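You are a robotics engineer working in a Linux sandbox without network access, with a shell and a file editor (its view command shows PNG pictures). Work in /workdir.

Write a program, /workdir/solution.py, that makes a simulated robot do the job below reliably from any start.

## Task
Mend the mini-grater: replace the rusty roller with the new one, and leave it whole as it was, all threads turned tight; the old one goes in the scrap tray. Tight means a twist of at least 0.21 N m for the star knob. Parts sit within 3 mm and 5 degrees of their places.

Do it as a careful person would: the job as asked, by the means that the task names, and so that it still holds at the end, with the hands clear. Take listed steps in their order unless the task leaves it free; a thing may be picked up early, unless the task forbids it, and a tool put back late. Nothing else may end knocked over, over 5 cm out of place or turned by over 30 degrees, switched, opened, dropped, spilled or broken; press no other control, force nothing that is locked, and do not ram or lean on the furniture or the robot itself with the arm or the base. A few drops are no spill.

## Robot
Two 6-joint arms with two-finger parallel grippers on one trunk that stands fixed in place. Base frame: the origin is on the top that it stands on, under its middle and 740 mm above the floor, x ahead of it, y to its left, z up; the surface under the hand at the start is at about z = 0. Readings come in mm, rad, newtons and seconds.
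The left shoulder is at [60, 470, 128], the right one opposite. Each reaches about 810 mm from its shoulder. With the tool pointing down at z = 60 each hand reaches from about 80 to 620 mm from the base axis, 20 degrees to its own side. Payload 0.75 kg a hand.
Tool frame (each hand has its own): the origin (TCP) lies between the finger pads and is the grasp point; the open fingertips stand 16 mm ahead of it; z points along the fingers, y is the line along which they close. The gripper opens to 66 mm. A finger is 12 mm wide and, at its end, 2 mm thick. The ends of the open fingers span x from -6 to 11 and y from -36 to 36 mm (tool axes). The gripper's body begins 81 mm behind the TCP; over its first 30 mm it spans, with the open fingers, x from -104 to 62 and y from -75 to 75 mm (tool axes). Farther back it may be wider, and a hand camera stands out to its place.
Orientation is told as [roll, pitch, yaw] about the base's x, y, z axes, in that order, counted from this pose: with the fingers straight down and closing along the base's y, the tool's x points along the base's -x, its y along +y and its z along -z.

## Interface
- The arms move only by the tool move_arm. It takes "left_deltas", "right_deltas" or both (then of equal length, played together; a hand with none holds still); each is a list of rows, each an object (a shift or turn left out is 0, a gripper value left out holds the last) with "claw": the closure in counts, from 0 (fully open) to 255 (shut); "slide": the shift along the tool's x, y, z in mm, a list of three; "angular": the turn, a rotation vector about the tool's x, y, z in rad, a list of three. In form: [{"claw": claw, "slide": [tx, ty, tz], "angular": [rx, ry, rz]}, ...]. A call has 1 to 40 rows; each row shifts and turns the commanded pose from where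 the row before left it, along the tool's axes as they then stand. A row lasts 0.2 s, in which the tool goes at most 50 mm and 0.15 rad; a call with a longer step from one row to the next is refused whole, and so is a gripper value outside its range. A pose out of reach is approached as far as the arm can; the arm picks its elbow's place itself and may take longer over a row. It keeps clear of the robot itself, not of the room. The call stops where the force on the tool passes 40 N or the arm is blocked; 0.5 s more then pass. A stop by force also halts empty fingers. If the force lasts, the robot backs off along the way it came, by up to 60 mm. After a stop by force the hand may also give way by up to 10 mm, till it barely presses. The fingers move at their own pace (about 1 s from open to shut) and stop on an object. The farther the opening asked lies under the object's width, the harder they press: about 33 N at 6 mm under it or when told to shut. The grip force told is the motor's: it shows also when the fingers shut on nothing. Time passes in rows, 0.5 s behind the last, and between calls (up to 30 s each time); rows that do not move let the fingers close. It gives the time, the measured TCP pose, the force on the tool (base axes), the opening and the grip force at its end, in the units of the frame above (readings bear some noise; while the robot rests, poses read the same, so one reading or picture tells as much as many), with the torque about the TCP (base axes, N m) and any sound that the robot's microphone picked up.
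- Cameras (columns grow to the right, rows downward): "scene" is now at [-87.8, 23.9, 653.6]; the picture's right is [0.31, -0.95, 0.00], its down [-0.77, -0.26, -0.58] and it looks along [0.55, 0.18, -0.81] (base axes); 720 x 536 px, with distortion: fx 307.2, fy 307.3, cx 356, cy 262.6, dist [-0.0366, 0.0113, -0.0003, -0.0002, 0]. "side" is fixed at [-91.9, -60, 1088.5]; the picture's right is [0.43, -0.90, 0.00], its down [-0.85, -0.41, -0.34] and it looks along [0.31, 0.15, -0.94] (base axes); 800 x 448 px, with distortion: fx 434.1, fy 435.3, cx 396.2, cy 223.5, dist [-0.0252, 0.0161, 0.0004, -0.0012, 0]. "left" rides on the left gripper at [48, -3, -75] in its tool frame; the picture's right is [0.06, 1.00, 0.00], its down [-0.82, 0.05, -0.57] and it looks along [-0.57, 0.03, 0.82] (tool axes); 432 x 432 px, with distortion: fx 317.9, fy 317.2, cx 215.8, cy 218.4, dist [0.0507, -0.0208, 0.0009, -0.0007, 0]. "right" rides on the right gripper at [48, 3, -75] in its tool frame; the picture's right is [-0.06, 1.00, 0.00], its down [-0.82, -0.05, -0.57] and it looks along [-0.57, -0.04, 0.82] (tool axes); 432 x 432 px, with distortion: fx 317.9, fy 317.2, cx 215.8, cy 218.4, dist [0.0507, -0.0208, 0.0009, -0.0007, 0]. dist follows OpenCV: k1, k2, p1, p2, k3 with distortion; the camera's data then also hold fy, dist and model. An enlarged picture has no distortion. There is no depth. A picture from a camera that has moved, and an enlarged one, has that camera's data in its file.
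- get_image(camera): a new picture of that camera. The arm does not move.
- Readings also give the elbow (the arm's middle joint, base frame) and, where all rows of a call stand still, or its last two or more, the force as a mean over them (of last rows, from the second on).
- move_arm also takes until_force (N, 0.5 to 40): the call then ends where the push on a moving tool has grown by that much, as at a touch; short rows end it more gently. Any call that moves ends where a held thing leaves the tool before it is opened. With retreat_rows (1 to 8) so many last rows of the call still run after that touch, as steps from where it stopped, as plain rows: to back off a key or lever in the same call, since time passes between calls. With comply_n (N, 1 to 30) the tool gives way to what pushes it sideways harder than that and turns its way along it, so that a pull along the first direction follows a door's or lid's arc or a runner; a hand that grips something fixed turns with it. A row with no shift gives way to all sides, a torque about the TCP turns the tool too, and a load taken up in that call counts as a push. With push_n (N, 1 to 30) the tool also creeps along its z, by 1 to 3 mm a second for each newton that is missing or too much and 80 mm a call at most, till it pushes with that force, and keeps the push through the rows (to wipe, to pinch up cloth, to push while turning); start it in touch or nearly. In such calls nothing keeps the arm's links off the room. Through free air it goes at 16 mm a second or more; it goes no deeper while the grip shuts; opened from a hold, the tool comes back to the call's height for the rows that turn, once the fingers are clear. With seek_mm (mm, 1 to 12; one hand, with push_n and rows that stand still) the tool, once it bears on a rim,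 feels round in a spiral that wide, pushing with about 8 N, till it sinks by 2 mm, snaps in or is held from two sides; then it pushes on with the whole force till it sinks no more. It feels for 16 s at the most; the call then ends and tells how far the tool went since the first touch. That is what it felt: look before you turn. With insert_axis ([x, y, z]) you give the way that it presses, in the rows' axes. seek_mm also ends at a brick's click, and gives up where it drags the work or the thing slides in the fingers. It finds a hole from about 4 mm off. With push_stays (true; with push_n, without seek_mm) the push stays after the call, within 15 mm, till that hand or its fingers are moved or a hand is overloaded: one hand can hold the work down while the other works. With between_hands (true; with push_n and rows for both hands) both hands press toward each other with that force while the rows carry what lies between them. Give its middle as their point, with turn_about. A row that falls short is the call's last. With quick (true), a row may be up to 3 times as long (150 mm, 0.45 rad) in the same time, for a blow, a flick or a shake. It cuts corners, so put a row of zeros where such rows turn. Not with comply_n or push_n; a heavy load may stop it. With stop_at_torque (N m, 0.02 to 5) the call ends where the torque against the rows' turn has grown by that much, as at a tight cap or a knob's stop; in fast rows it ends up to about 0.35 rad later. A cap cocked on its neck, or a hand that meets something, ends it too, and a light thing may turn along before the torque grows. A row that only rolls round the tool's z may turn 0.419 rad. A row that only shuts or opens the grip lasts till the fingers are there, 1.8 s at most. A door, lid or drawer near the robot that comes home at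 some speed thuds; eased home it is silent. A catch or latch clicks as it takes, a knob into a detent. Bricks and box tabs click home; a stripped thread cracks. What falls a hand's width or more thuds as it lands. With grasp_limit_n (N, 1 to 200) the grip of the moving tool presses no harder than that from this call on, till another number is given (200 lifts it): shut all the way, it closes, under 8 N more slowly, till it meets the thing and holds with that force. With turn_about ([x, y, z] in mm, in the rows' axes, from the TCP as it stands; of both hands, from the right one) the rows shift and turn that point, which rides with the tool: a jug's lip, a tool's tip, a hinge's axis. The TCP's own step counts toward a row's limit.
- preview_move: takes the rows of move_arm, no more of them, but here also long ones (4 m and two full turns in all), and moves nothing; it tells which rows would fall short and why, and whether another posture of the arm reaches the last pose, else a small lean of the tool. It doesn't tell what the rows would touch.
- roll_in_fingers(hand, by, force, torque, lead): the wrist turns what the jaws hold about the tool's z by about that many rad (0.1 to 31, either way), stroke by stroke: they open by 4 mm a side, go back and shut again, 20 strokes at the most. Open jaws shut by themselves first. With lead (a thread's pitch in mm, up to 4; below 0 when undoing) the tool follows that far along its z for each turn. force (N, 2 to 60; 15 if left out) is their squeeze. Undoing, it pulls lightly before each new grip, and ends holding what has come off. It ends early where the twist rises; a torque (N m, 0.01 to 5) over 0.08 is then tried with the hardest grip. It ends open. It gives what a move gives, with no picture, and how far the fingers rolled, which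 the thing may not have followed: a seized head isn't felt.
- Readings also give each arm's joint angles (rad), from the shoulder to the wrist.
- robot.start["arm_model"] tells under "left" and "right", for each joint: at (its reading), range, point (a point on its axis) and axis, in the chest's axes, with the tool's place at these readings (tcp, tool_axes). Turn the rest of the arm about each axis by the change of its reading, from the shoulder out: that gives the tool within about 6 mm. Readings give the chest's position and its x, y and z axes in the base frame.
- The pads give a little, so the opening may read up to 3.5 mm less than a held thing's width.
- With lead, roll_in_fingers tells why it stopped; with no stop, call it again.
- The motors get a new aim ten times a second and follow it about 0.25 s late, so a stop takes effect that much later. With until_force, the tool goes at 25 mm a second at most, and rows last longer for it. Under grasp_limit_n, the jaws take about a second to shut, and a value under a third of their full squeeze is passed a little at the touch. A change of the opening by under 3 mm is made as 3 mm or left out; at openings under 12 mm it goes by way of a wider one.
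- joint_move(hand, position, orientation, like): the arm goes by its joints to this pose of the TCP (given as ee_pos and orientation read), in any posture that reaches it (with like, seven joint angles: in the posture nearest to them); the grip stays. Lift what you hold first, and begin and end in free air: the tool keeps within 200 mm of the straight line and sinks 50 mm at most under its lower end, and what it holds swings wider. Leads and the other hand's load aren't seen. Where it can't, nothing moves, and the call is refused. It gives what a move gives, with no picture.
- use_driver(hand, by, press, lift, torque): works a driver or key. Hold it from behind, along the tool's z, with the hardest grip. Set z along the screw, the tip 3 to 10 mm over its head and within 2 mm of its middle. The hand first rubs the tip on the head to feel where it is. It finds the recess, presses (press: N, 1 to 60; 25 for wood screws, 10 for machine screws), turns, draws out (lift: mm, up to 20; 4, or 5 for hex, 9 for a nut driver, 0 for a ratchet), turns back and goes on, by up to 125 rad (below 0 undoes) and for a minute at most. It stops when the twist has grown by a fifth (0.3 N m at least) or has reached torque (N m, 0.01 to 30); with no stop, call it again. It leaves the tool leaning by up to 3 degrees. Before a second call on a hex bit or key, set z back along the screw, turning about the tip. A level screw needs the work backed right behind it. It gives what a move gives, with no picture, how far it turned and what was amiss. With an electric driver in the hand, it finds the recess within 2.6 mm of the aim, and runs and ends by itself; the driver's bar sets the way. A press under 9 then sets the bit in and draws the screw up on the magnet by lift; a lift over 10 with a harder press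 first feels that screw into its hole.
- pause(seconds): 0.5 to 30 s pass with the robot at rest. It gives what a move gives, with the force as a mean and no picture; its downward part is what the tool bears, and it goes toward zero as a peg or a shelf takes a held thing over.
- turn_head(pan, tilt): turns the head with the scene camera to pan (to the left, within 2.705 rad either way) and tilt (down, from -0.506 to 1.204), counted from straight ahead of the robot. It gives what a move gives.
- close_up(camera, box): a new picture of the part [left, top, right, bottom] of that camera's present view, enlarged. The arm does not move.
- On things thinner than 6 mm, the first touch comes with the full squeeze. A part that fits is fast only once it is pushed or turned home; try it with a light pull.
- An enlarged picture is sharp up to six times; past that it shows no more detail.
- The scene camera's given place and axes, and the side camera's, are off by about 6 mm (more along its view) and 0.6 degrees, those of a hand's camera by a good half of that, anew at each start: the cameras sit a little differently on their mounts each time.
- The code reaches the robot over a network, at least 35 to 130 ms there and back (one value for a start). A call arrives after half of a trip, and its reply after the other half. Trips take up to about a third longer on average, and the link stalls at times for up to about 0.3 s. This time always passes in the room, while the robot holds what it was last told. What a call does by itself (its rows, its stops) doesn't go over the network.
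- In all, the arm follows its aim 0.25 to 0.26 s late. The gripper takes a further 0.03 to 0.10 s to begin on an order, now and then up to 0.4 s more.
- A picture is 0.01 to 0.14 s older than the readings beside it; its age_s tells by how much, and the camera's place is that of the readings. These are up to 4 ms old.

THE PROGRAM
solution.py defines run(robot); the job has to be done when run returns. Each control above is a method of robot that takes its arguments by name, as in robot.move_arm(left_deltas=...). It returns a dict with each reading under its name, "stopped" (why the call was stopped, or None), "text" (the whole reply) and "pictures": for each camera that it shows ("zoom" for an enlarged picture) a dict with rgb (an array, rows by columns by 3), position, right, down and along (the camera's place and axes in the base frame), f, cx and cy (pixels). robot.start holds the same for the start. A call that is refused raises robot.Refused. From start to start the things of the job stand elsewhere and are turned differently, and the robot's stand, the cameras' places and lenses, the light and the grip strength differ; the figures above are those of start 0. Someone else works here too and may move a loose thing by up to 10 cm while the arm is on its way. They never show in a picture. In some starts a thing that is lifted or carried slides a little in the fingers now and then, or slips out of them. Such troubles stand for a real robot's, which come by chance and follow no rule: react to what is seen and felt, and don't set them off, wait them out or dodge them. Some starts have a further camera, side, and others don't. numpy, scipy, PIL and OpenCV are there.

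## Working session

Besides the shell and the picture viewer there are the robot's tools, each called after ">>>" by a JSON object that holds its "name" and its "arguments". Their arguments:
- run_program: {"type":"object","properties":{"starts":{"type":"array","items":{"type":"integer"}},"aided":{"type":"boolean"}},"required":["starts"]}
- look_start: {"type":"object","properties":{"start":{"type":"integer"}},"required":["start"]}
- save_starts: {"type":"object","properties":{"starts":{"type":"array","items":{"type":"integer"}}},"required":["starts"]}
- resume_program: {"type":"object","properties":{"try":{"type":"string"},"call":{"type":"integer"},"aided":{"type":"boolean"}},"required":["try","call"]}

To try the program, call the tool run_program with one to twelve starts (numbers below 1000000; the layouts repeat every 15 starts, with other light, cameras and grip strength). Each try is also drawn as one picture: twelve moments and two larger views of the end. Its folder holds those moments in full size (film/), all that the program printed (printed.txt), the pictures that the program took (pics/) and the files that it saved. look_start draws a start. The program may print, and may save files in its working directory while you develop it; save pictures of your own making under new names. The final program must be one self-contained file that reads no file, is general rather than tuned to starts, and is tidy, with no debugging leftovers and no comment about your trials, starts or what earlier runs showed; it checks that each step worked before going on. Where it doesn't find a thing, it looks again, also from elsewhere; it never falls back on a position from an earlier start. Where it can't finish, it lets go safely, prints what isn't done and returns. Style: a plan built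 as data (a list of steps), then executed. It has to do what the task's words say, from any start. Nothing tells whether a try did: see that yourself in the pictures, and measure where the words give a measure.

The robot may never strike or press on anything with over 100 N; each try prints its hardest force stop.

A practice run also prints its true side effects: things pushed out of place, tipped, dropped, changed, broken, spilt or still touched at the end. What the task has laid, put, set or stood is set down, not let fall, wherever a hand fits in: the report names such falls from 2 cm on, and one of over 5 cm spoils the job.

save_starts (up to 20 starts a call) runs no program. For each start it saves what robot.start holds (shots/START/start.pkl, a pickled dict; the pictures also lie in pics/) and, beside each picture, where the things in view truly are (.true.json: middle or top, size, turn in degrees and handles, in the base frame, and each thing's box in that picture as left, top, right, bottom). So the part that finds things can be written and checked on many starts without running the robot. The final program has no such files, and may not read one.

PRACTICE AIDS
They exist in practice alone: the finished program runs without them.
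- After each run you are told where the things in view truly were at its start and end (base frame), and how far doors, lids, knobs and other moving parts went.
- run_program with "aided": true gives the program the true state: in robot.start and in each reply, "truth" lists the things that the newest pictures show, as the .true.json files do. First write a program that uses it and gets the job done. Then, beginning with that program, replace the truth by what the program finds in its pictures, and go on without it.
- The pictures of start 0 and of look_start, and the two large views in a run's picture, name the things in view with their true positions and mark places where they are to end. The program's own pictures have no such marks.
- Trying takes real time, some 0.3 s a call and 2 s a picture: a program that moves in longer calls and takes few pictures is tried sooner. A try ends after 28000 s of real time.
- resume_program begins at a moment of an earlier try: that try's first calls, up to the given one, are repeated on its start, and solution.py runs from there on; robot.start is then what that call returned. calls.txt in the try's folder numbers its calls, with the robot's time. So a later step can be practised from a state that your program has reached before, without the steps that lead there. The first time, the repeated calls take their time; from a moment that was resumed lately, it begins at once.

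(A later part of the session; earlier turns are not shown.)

```bash
cd /workdir; awk '/take_off\(.hopper/,/put_on\(.left knob/' runs/033_start0/printed.txt | grep -v "lined up\|travel" | cut -c1-230
```

```text
== call 278 t 616.7 v 26 take_off('hopper',)
   bearings left [265.55  21.37 131.33] 0.85 681 [-0.19 -0.04  0.04  0.01  0.06 -0.11]
   at [ 0.16 -0.3  -1.08 -0.    0.16  0.04]
   draw -0.5,0.8,2.9|-11 -0.3,0.5,8.9|-11 -0.5,0.6,15.5|-11 -0.5,0.8,21.1|-12 -0.9,0.8,27.6|-11 -1.1,0.4,33.7|-10
   grip clamp 55.4 0.91 332 [ 0.24 -0.29  0.54  0.17  0.08 -0.09]
   grip clamp 55.4 0.93 330 [ 0.1   0.25  0.63 -0.09  0.05  0.08]
   lower 1.0,-0.9,5.8|5 0.7,-0.7,1.2|11 0.7,-0.7,1.1|19
   sight clamp 0.96 343 [ 0.   -0.37 -0.56 -0.17  0.48 -0.05]
== call 308 t 652.9 v 30 take_off('clamp',)
   bearings left [265.32  17.28 118.48] 0.82 424 [-0.76 -0.63  0.19  0.1  -0.35  0.26]
   at [ 0.01 -0.69  1.   -0.07  0.11  0.16]
   draw 0.3,-0.7,4.8|-12 -0.2,0.2,7.7|-12 0.2,-0.3,13.2|-11 0.3,-0.7,19.7|-12 -0.0,0.0,25.4|-12
   grip rusty roller 41.3 0.74 174 [-0.26 -0.1  -0.63  0.02 -0.29  0.06]
   sight tray 0.98 44 [ 0.17 -2.4  -2.13 -0.09 -0.19  0.23]
   grip rusty roller 41.3 0.8 171 [ 0.46 -0.16  1.21  0.02  0.14 -0.29]
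   lower -0.8,0.0,4.5|6 -0.4,0.4,0.8|11 0.1,-0.3,0.4|22
   sight rusty roller 0.87 189 [ 2.83 -0.64  1.23 -0.32  0.02 -0.12]
== call 338 t 690.9 v 35 scrap('rusty roller',)
   sight new roller 0.77 191 [ 3.21  1.88  1.03  0.06 -0.28 -0.23]
   at [-0.36  0.06 -0.29  0.17  0.09  0.36]
   draw -0.7,-1.5,3.9|-13 -0.2,-0.7,9.0|-13 -0.2,-0.4,15.6|-13
   grip new roller 41.3 0.77 181 [-0.72 -0.33  0.58  0.1  -0.31  0.4 ]
   bearings right [264.68  16.8  122.3 ] 0.88 106 [ 0.79  0.57 -1.45  0.56 -0.45 -0.05]
   grip new roller 41.3 0.75 181 [ 0.98  0.12 -1.   -0.03  0.08 -0.11]
   bearings right [265.92  18.85 107.29] 0.82 128 [-0.25 -0.14  0.59  0.3  -0.08  0.05]
   grip new roller 41.3 0.77 173 [-0.42  0.17  0.29 -0.03 -0.01 -0.06]
   sink [ 0.27 -0.61 -4.4  -0.45  0.22 -0.1 ] -5.0
   grip new roller 41.3 0.72 175 [-0.74 -0.04  0.08  0.01  0.47  0.04]
   lower -0.6,0.8,0.6|0 -0.3,0.8,-0.6|6 0.5,2.0,-0.4|18
   seated -0.2726190480111086
   bearings right [266.88  21.32 116.73] 0.75 369 [-0.   -0.44 -0.04  0.49 -0.09 -0.02]
   sight new roller 0.76 188 [ 0.17  1.97  0.15 -1.19  0.   -0.28]
== call 378 t 736.5 v 44 put_on('new roller',)
   sight clamp 0.98 344 [ 0.58 -0.83 -0.11 -0.15  0.29  0.07]
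   at [-0.16  0.67  0.85  0.07  0.27 -0.11]
   draw -0.6,0.5,2.5|-9 -1.4,1.0,8.8|-11 -1.9,1.2,13.7|-12
   grip clamp 55.4 0.97 330 [ 0.4   0.06 -0.45 -0.28 -0.24 -0.14]
   bearings left [265.2   21.46 142.7 ] 0.77 363 [-0.48 -0.66  0.06  0.23 -0.36  0.37]
   grip clamp 55.4 0.93 330 [-0.12 -0.36  0.15  0.2   0.18  0.01]
   bearings left [265.76  22.1  135.44] 0.67 284 [-0.17 -0.72 -0.01  0.18  0.08 -0.19]
   grip clamp 55.4 0.95 330 [ 0.01  0.34 -0.13  0.09 -0.06  0.11]
   sink [-0.61 -0.87 -3.52  0.23  0.11  0.03] -4.2
   grip clamp 55.4 0.98 330 [ 0.19 -0.01  0.45 -0.06  0.66 -0.  ]
   lower -1.1,-0.4,13.7|1 0.2,-0.3,6.2|5 0.3,-0.8,3.3|5 0.2,-0.5,-0.4|17
   seated -0.3830421705915654
   bearings left [266.08  22.16 134.03] 0.84 688 [-0.49  0.56  0.57 -0.03 -0.24  0.02]
   sight clamp 0.96 315 [ 0.05 -0.28 -0.16  0.15  0.23  0.08]
== call 416 t 781.6 v 53 put_on('clamp',)
   sight hopper 1.0 286 [ 0.3  -0.98 -0.29  0.01 -0.25  0.07]
   at [ 0.53  0.25 -0.32 -0.    0.2  -0.01]
   draw -0.9,0.6,3.8|-11 -1.1,-0.4,9.0|-13 -1.8,-0.1,14.3|-12
   grip hopper 51.5 0.84 310 [-0.04  0.06 -0.02 -0.09 -0.27 -0.07]
   bearings left [265.1   21.02 194.82] 0.82 415 [0.12 0.15 0.51 0.06 0.12 0.39]
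   grip hopper 51.5 0.96 304 [-0.54 -0.63 -0.06 -0.25  0.09 -0.02]
   bearings left [266.28  23.44 184.32] 0.84 368 [-0.49 -0.7  -0.12 -0.04 -0.11  0.22]
   grip hopper 51.5 0.87 310 [ 0.75  0.47  0.45  0.34 -0.09 -0.02]
   sink [ 0.51 -1.    3.77 -0.68 -0.15 -0.09] 0.5
   sink [ 0.47 -2.06  1.47 -0.45 -0.03 -0.21] 1.0
   sink [ 0.42 -3.25 -0.62 -0.17  0.09 -0.27] 3.5
   grip hopper 51.5 0.9 311 [ 2.83  0.25 -0.26 -0.09  3.39 -0.09]
   lower -0.6,-2.2,13.6|4 -0.4,-3.7,11.0|13
   not in [-0.19 -5.7  11.04 -1.57 -0.41 -0.25]
   draw -0.4,-0.3,6.9|-9 0.2,-0.8,10.8|-10 0.4,0.1,17.7|-9
   grip hopper 51.5 0.93 309 [ 5.45  0.12 -0.33  0.06  5.82 -0.06]
   bearings left [265.53  24.86 185.3 ] 0.86 273 [ 0.69 -0.71  0.99  0.32  0.06  0.07]
   grip hopper 51.5 0.9 309 [ 0.11 -0.52  0.49 -0.11 -0.05 -0.08]
   sink [ 0.66  0.1   4.4  -0.4  -0.51  0.04] 10.6
   sink [ 0.75 -1.5   2.22 -0.4  -0.51 -0.01] 8.2
   sink [ 0.93 -3.81 -1.16 -0.4  -0.51 -0.01] 1.5
   grip hopper 51.5 0.92 295 [ 3.67 -0.12 -0.5   0.12  4.2  -0.01]
   lower -1.2,-1.4,6.3|0 -1.2,-0.1,1.9|7 -1.0,-0.1,0.5|16
   seated 0.4970895182428876
   bearings left [264.23  26.03 196.42] 0.87 638 [ 0.69 -0.02 -1.04  0.09  0.02 -0.37]
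   sight hopper 0.92 280 [-0.49 -0.32  0.01 -0.21  0.33 -0.16]
== call 481 t 850.5 v 66 put_on('hopper',)
   sight left knob 0.83 119 [-0.99  1.43 -0.66 -0.32  1.16  0.05]
   at [ 0.06 -0.53  0.3  -0.34 -0.08  0.19]
   draw -1.1,0.2,5.1|-12 -0.6,0.1,10.6|-10 -0.6,-0.1,16.6|-10
   grip left knob 31.8 0.8 117 [ 0.54  0.94 -2.59  0.13  2.06 -0.02]
   bearings left [264.51 108.9  153.78] 0.92 524 [-0.43 -0.42  0.16 -0.3   0.05 -0.01]
   grip left knob 31.8 0.74 119 [-0.49 -1.13  1.   -0.31 -0.32  0.05]
   bearings left [265.4  111.   139.42] 0.89 494 [ 0.1  -0.26 -0.17  0.09  0.06 -0.01]
   grip left knob 31.8 0.75 119 [-0.26  0.27 -0.43 -0.03 -0.35 -0.05]
   sink [ 0.18 -0.27 -1.94 -0.2  -0.17  0.04] 0.7
   grip left knob 31.8 0.75 119 [ 0.43 -0.17 -0.43  0.64  0.71  0.31]
   lower -0.1,-0.3,1.5|8 0.0,-0.3,1.4|20
   seated 1.5000670124315008
   bearings left [266.01 109.83 156.11] 0.92 399 [-0.82  0.88 -0.53  0.21  0.23  0.21]
   sight left knob 0.84 121 [-0.9  -0.12  7.14  1.72 -0.55  0.53]
== call 516 t 894.0 v 75 put_on('left knob',)
```

View /workdir/runs/033_start0/film.png

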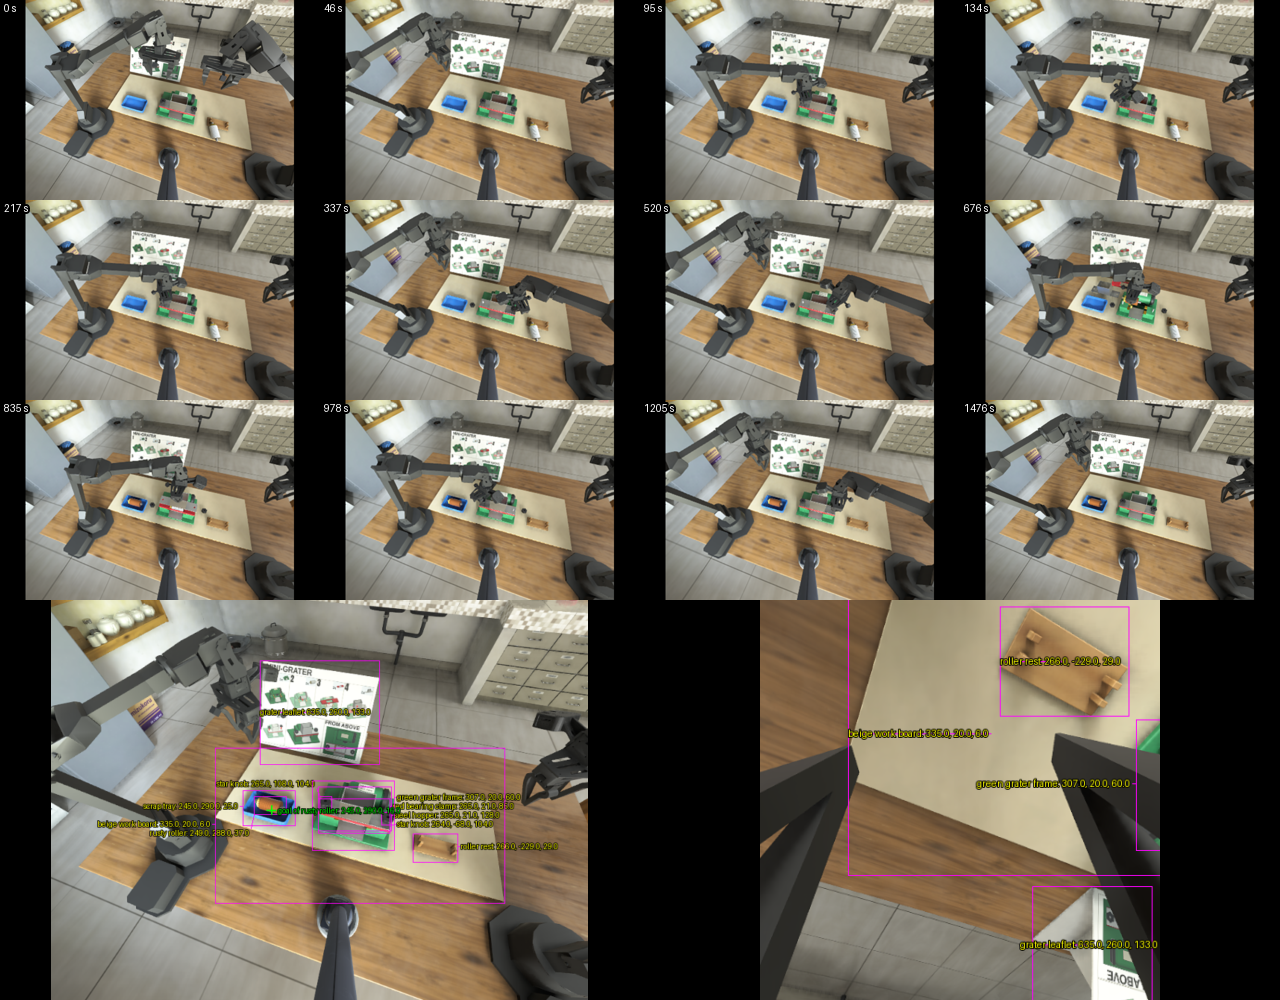

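```bash
cd /workdir; ls; ls dev; wc -l dev/*.py; cat dev/mk.sh; cat dev/a_geom.py dev/b_vision.py
```

```text
__pycache__
ckpt
dev
pics
runs
shots
solution.py
start0
a_geom.py
b_vision.py
ba.py
base0.py
c_shapes.py
d_arm.py
dbg.py
e_cell.py
g_work.py
lib.py
mk.sh
mont.py
plot.py
t1.py
t10.py
t2.py
t3.py
t4.py
t5.py
t6.py
t7.py
t8.py
t9.py
x1.py
x2.py
x3.py
x4.py
x5.py
x6.py
x7.py
x8.py
y1.py
    75 dev/a_geom.py
   295 dev/b_vision.py
    35 dev/ba.py
    49 dev/base0.py
   150 dev/c_shapes.py
   368 dev/d_arm.py
    44 dev/dbg.py
   173 dev/e_cell.py
   307 dev/g_work.py
    47 dev/lib.py
    12 dev/mont.py
    19 dev/plot.py
    15 dev/t1.py
    28 dev/t10.py
    33 dev/t2.py
    43 dev/t3.py
    42 dev/t4.py
    13 dev/t5.py
    36 dev/t6.py
     8 dev/t7.py
    71 dev/t8.py
    17 dev/t9.py
    37 dev/x1.py
    17 dev/x2.py
    16 dev/x3.py
    72 dev/x4.py
    25 dev/x5.py
    18 dev/x6.py
    37 dev/x7.py
    40 dev/x8.py
    16 dev/y1.py
  2158 total
#!/bin/bash
# usage: mk.sh main.py  -> solution.py (dev build)
cd /workdir; cat dev/[a-h]_*.py dev/dbg.py "$@" > solution.py; python3 -m py_compile solution.py
import cv2
import numpy as np
from scipy.spatial import ConvexHull
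from scipy.spatial.transform import Rotation

# ---------------------------------------------------------------- poses (4 x 4, mm and rad)

DEG = np.pi / 180
UP = np.array([0.0, 0.0, 1.0])


def rot(vector):
    return cv2.Rodrigues(np.asarray(vector, float))[0]


def rotvec(matrix):
    return Rotation.from_matrix(matrix[:3, :3]).as_rotvec()


def pose(position=(0, 0, 0), rotation=None):
    T = np.eye(4)
    T[:3, 3] = position
    if rotation is not None:
        T[:3, :3] = rotation
    return T


def flat(position, yaw=0.0):
    return pose(position, rot([0, 0, yaw]))


def inv(T):
    return pose(-T[:3, :3].T @ T[:3, 3], T[:3, :3].T)


def apply(T, points):
    return np.asarray(points, float) @ T[:3, :3].T + T[:3, 3]


def nudged(T, step):
    """T shifted by step[:3] and turned about its own origin by step[3:], in the outer axes."""
    step = np.r_[step, np.zeros(6 - len(step))]
    return pose(T[:3, 3] + step[:3], rot(step[3:]) @ T[:3, :3])


def gap(A, B):
    """The step that nudges B onto A."""
    return np.r_[A[:3, 3] - B[:3, 3], rotvec(A[:3, :3] @ B[:3, :3].T)]


def raised(T, height):
    return nudged(T, [0, 0, height])


def heading(T, axis=0):
    return np.arctan2(T[1, axis], T[0, axis])


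def wrap(angle, period=2 * np.pi):
    return (angle + period / 2) % period - period / 2


def norm(vector):
    return float(np.linalg.norm(vector))


def unit(vectors):
    vectors = np.asarray(vectors, float)
    return vectors / np.maximum(np.linalg.norm(vectors, axis=-1, keepdims=True), 1e-9)


def spread(*sigmas):
    """Information matrix of a pose known to these sigmas (three in mm, three in degrees)."""
    return np.diag(1 / (np.array(sigmas, float) * [1, 1, 1, DEG, DEG, DEG]) ** 2)


# ---------------------------------------------------------------- fitting shapes to the edges in pictures

class Shape:
    """Sample points on a thing's edges, and the convex solids with which it hides what is behind it."""

    def __init__(self, pitch=3.0):
        self.pitch = pitch
        self.points, self.tangents, self.tags = np.zeros((0, 3)), np.zeros((0, 3)), []
        self.barrels, self.solids = [], []

    def add(self, points, tangents, tag):
        self.points = np.vstack([self.points, points])
        self.tangents = np.vstack([self.tangents, unit(tangents) * np.ones_like(points)])
        self.tags += [tag] * len(points)

    def line(self, a, b):
        a, b = np.array(a, float), np.array(b, float)
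        count = max(1, int(norm(b - a) / self.pitch))
        self.add(a + np.outer((np.arange(count) + 0.5) / count, b - a), b - a, ("line", tuple(a), tuple(b)))

    def outline(self, corners):
        for a, b in zip(corners, list(corners[1:]) + [corners[0]]):
            self.line(a, b)

    def rectangle(self, xs, ys, z):
        self.outline([(xs[0], ys[0], z), (xs[1], ys[0], z), (xs[1], ys[1], z), (xs[0], ys[1], z)])

    def ring(self, centre, axis, radius):
        u, v = np.eye(3)[(axis + 1) % 3], np.eye(3)[(axis + 2) % 3]
        angles = np.linspace(0, 2 * np.pi, max(20, int(2 * np.pi * radius / self.pitch)), endpoint=False)
        cos, sin = np.cos(angles)[:, None], np.sin(angles)[:, None]
        self.add(centre + radius * (cos * u + sin * v), cos * v - sin * u, ("ring", tuple(centre), axis, radius))

    def hull(self, corners, grow=0.0):
        planes = np.unique(np.round(ConvexHull(np.array(corners, float)).equations, 5), axis=0)
        self.solids.append((planes[:, :3], grow - 0.2 - planes[:, 3]))

    def block(self, xs, ys, zs, edges="top sides foot"):
        self.hull([(x, y, z) for x in xs for y in ys for z in zs])
        if "top" in edges:
            self.rectangle(xs, ys, zs[1])
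        if "foot" in edges:
            self.rectangle(xs, ys, zs[0])
        if "sides" in edges:
            for x in xs:
                for y in ys:
                    self.line((x, y, zs[0]), (x, y, zs[1]))

    def rounded(self, xs, ys, zs, radius):
        """A block with rounded edges, which show only where they make its outline."""
        inner = np.array([(x, y, z) for x in xs for y in ys for z in zs], float)
        outward = np.sign(inner - inner.mean(0))
        inner -= radius * outward
        self.hull(inner + 0.6 * radius * outward)
        for a, b in [(k, k | bit) for k in range(8) for bit in (1, 2, 4) if not k & bit]:
            self.barrels.append((inner[a], inner[b], radius, unit(outward[a] + outward[b])))

    def cylinder(self, centre, axis, span, radius, edges="first last barrel"):
        ends = [np.array(centre, float) + np.eye(3)[axis] * s for s in span]
        u, v = np.eye(3)[(axis + 1) % 3], np.eye(3)[(axis + 2) % 3]
        self.hull([e + radius * (np.cos(a) * u + np.sin(a) * v) for e in ends for a in np.arange(16) * np.pi / 8])
        for name, end in zip(("first", "last"), ends):
            if name in edges:
                self.ring(end, axis, radius)
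        if "barrel" in edges:
            self.barrels.append((ends[0], ends[1], radius, np.zeros(3)))

    def join(self, other, T=np.eye(4)):
        self.points = np.vstack([self.points, apply(T, other.points)])
        self.tangents = np.vstack([self.tangents, other.tangents @ T[:3, :3].T])
        self.tags += other.tags
        self.barrels += [(apply(T, a), apply(T, b), radius, T[:3, :3] @ facing) for a, b, radius, facing in other.barrels]
        for normals, offsets in other.solids:
            normals = normals @ T[:3, :3].T
            self.solids.append((normals, offsets + normals @ T[:3, 3]))
        return self

    def entry(self, points, rays):
        """For rays from these points (all in the shape's frame): at what share of its length each meets a solid."""
        first = np.full(len(points), np.inf)
        for normals, offsets in self.solids:
            slack, rate = offsets - points @ normals.T, rays @ normals.T
            rate[np.abs(rate) < 1e-9] = 1e-9
            reach = slack / rate
            enter = np.where(rate < 0, reach, 0).max(1).clip(0)
            leave = np.where(rate > 0, reach, 1).min(1).clip(None, 1)
            first = np.where(enter < leave, np.minimum(first, enter), first)
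        return first

    def hides(self, points, eye):
        return np.isfinite(self.entry(points, eye - points))

    def bulk(self):
        """Points that stand for the shape where it has to keep clear of others."""
        points = [self.points[::3]]
        for a, b, radius, _ in self.barrels:
            u = unit(np.cross(b - a, [0.6, 0, 0.8]))
            for angle in np.arange(8) * np.pi / 4:
                points.append(np.linspace(a, b, 8) + radius * rot(unit(b - a) * angle) @ u)
        return np.vstack(points)

    def edges_from(self, eye):
        """Points, tangents and tags of the sharp edges and of the barrels' outlines for this eye."""
        points, tangents, tags = [self.points], [self.tangents], list(self.tags)
        for a, b, radius, facing in self.barrels:
            axis = unit(b - a)
            out = eye - a - axis * ((eye - a) @ axis)
            if norm(out) < 1.2 * radius:
                continue
            cos = radius / norm(out)
            count = max(2, int(norm(b - a) / self.pitch))
            along = a + np.outer((np.arange(count) + 0.5) / count, b - a)
            for side in (1, -1):
                normal = cos * unit(out) + side * np.sqrt(1 - cos ** 2) * np.cross(axis, unit(out))
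                if normal @ facing < 0.7 * norm(facing):
                    continue
                points.append(along + radius * normal)
                tangents.append(np.tile(axis, (count, 1)))
                tags += [("barrel", tuple(a), tuple(b), radius)] * count
        return np.vstack(points), np.vstack(tangents), tags


class View:
    """A picture without distortion, with the pose of its camera and the things known to stand in it."""

    def __init__(self, picture):
        self.rgb, self.f = picture["rgb"], float(picture["f"])
        self.centre = np.array([picture["cx"], picture["cy"]], float)
        if picture.get("dist") is not None:
            given = np.array([[self.f, 0, self.centre[0]], [0, picture["fy"], self.centre[1]], [0, 0, 1]])
            wanted = np.array([[self.f, 0, self.centre[0]], [0, self.f, self.centre[1]], [0, 0, 1]])
            self.rgb = cv2.undistort(self.rgb, given, np.array(picture["dist"], float), None, wanted)
        axes = Rotation.from_matrix(np.column_stack([picture[k] for k in ("right", "down", "along")])).as_matrix()
        self.told = pose(picture["position"], axes)
        self.T = self.told.copy()
        self.size = np.array(self.rgb.shape[1::-1])
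        self.screens = []
        level = np.log(cv2.GaussianBlur(self.rgb.astype(np.float32), (0, 0), 0.8) + 25)
        light = level.mean(2)
        red, green, blue = [cv2.GaussianBlur(level[..., k], (0, 0), 0.6) for k in range(3)]
        channels = np.dstack([light, 1.2 * (red - green), 1.2 * (0.5 * (red + green) - blue)])
        self.slopes = [cv2.Sobel(channels, cv2.CV_32F, k, 1 - k, ksize=3) / 8 for k in (1, 0)]
        self.grain = max(0.003, 2.0 * float(np.median(np.linalg.norm(self.slopes[0][::3, ::3], axis=2))))
        self.maps = {}

    def project(self, points):
        local = (np.asarray(points, float) - self.T[:3, 3]) @ self.T[:3, :3]
        depth = np.maximum(local[..., 2:], 1.0)
        return self.f * local[..., :2] / depth + self.centre, depth[..., 0]

    def ray(self, pixels):
        pixels = np.asarray(pixels, float)
        return np.concatenate([(pixels - self.centre) / self.f, np.ones_like(pixels[..., :1])], -1) @ self.T[:3, :3].T

    def on_level(self, pixels, z):
        rays = self.ray(pixels)
        return self.T[:3, 3] + rays * (z - self.T[2, 3]) / rays[..., 2:]

    def inside(self, pixels, margin=4):
        return np.all((pixels > margin) & (pixels < self.size - 1 - margin), -1)

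    def visible(self, shape, T):
        """The edge samples of the shape at T that this view shows, in the shape's frame."""
        eye = apply(inv(T), self.T[:3, 3])
        points, tangents, tags = shape.edges_from(eye)
        pixels, depth = self.project(apply(T, points))
        keep = np.flatnonzero(self.inside(pixels) & (depth > 15))
        keep = keep[np.linalg.norm(np.cross(unit(eye - points[keep]), tangents[keep]), axis=1) > 0.25]
        keep = keep[~shape.hides(points[keep], eye)]
        for screen, S in self.screens:
            keep = keep[~screen.hides(apply(inv(S) @ T, points[keep]), apply(inv(S), self.T[:3, 3]))]
        return points[keep], tangents[keep], [tags[k] for k in keep]

    def across(self, points, tangents):
        """Pixels of edge points, the edges' normals in the picture, and pixels per mm of shift along those."""
        pixels, depth = self.project(points)
        run = unit(self.project(points + 0.1 * tangents)[0] - pixels)
        normals = np.column_stack([-run[:, 1], run[:, 0]])
        slant = -np.sum(normals * (pixels - self.centre), 1) / self.f
        return pixels, normals, np.column_stack([normals, slant]) @ self.T[:3, :3].T * (self.f / depth)[:, None]

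    def crossings(self, pixels, normals, reach):
        """Offsets (px) and strengths (0 to 1) of the picture's edges along each normal."""
        steps = np.arange(-reach - 1, reach + 2, dtype=np.float32)
        nx, ny = normals[:, 0, None, None], normals[:, 1, None, None]
        slope = []
        for shift in (-1.5, 0, 1.5):
            u = (pixels[:, :1] + normals[:, :1] * steps - shift * normals[:, 1:]).astype(np.float32)
            v = (pixels[:, 1:] + normals[:, 1:] * steps + shift * normals[:, :1]).astype(np.float32)
            slope.append([cv2.remap(s, u, v, cv2.INTER_LINEAR) for s in self.slopes])
        du, dv = np.mean(slope, 0)
        cross, along = np.linalg.norm(du * nx + dv * ny, axis=2), np.linalg.norm(dv * nx - du * ny, axis=2)
        before, here, after = cross[:, :-2], cross[:, 1:-1], cross[:, 2:]
        peak = (here > before) & (here >= after)
        offsets = steps[1:-1] + np.clip(0.5 * (after - before) / np.maximum(2 * here - before - after, 1e-6), -0.5, 0.5)
        clear = np.maximum(here - 1.5 * along[:, 1:-1] - 0.5 * self.grain, 0)
        return offsets, peak * clear / (clear + 3 * self.grain)

    def edge_maps(self, blur):
        """For eight directions, how near each pixel is to an edge that runs across that direction."""
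        if blur not in self.maps:
            shrink = max(1, blur // 2)
            maps = []
            for angle in np.arange(8) * np.pi / 8:
                cos, sin = np.float32(np.cos(angle)), np.float32(np.sin(angle))
                cross = np.linalg.norm(self.slopes[0] * cos + self.slopes[1] * sin, axis=2)
                along = np.linalg.norm(self.slopes[1] * cos - self.slopes[0] * sin, axis=2)
                clear = np.maximum(cross - 2.5 * along - self.grain, 0)
                near = cv2.dilate(cv2.blur(clear / (clear + 3 * self.grain), (3, 3)), np.ones((blur | 1, blur | 1)))
                near = cv2.GaussianBlur(near[::shrink, ::shrink], (0, 0), 0.4 * blur / shrink)
                maps.append(near - 0.7 * cv2.blur(near, (15, 15)))
            self.maps[blur] = np.array(maps), shrink
        return self.maps[blur]


class Fit:
    """A fitted pose; score is the share of the shape's visible edges that lie on edges of the pictures."""

    def __init__(self, T, information, score, count):
        self.T, self.information, self.score, self.count = T, information, score, count


def refine(shape, T, views, prior, reach=8.0, centre=None):
    """Pulls the shape's edges onto those in the views, from T on; the prior holds it to centre."""
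    centre = T if centre is None else centre
    information, score, count = prior, 0.0, 0
    widths = np.r_[np.geomspace(reach / 2, 1.0, 8), 1.0, 0.8, 0.8]
    for round_, width in enumerate(widths):
        if round_ % 4 == 0:
            samples = [view.visible(shape, T)[:2] for view in views]
        information, pull = prior.copy(), prior @ gap(centre, T)
        hits = []
        for view, (points, tangents) in zip(views, samples):
            if len(points) < 6:
                continue
            world = apply(T, points)
            pixels, normals, rate = view.across(world, tangents @ T[:3, :3].T)
            offsets, strength = view.crossings(pixels, normals, int(2.5 * width + 1))
            weights = strength ** 2 * np.exp(-0.5 * (offsets / width) ** 2)
            total = weights.sum(1)
            miss = (weights * offsets).sum(1) / np.maximum(total, 1e-9)
            trust = total / (total + 0.08)
            jacobian = np.hstack([rate, np.cross(world - T[:3, 3], rate)])
            weighted = jacobian.T * trust / (1.0 + 0.25 * width ** 2) * min(1.0, 120 / len(points))
            information += weighted @ jacobian
            pull += weighted @ miss
            hits.append(np.minimum(1, 2 * (strength * (np.abs(offsets) < 1.5)).max(1)))
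        T = nudged(T, np.linalg.solve(information, pull))
        count = sum(len(h) for h in hits)
        score = float(np.concatenate(hits).mean()) if hits else 0.0
    return Fit(T, information, score, count)


def rank(shape, T, view, steps, blur):
    """How well the shape lies on the view's edges when nudged from T by each of the steps."""
    points, tangents, _ = view.visible(shape, T)
    if len(points) < 6:
        return np.zeros(len(steps))
    pick = np.linspace(0, len(points) - 1, min(len(points), 250)).astype(int)
    arms, tangents = points[pick] @ T[:3, :3].T, tangents[pick] @ T[:3, :3].T
    maps, shrink = view.edge_maps(blur)
    scores = []
    for chunk in np.array_split(steps, 1 + len(steps) // 1000):
        turns = Rotation.from_rotvec(chunk[:, 3:]).as_matrix().transpose(0, 2, 1)
        world = arms @ turns + (T[:3, 3] + chunk[:, :3])[:, None]
        pixels = view.project(world)[0]
        run = view.project(world + tangents @ turns)[0] - pixels
        bins = np.round(np.arctan2(run[..., 0], -run[..., 1]) / (np.pi / 8)).astype(int) % 8
        cells = np.clip(np.round(pixels / shrink).astype(int), 0, np.array(maps.shape[:0:-1]) - 1)
        scores.append((maps[bins, cells[..., 1], cells[..., 0]] * view.inside(pixels)).mean(1))
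    return np.concatenate(scores)


def search(shape, T, views, prior, tries=3000, keep=5):
    """Fits the shape where it may be well off T: draws poses from the prior and refines the best few."""
    random = np.random.default_rng(0)
    root = np.linalg.cholesky(np.linalg.inv(prior))
    draws = random.standard_normal((tries, 6)) * 1.2
    for blur, scatter in ((16, 0.25), (8, 0.1), (4, 0.0)):
        scores = sum(rank(shape, T, view, draws @ root.T, blur) for view in views)
        draws = draws[np.argsort(-scores)[:tries // 30]]
        if scatter:
            draws = np.repeat(draws, 20, 0) + scatter * random.standard_normal((20 * len(draws), 6))
    probes = apply(inv(T), T[:3, 3] + 40 * np.eye(3))
    starts, marks = [T], []
    for draw in draws:
        start = nudged(T, root @ draw)
        mark = views[0].project(apply(start, probes))[0]
        if len(starts) <= keep and all(np.abs(mark - other).max() > 5 for other in marks):
            starts.append(start)
            marks.append(mark)
    fits = [refine(shape, start, views, prior, centre=T) for start in starts]
    return max(fits, key=lambda fit: fit.score - 0.002 * gap(fit.T, T) @ prior @ gap(fit.T, T))
```

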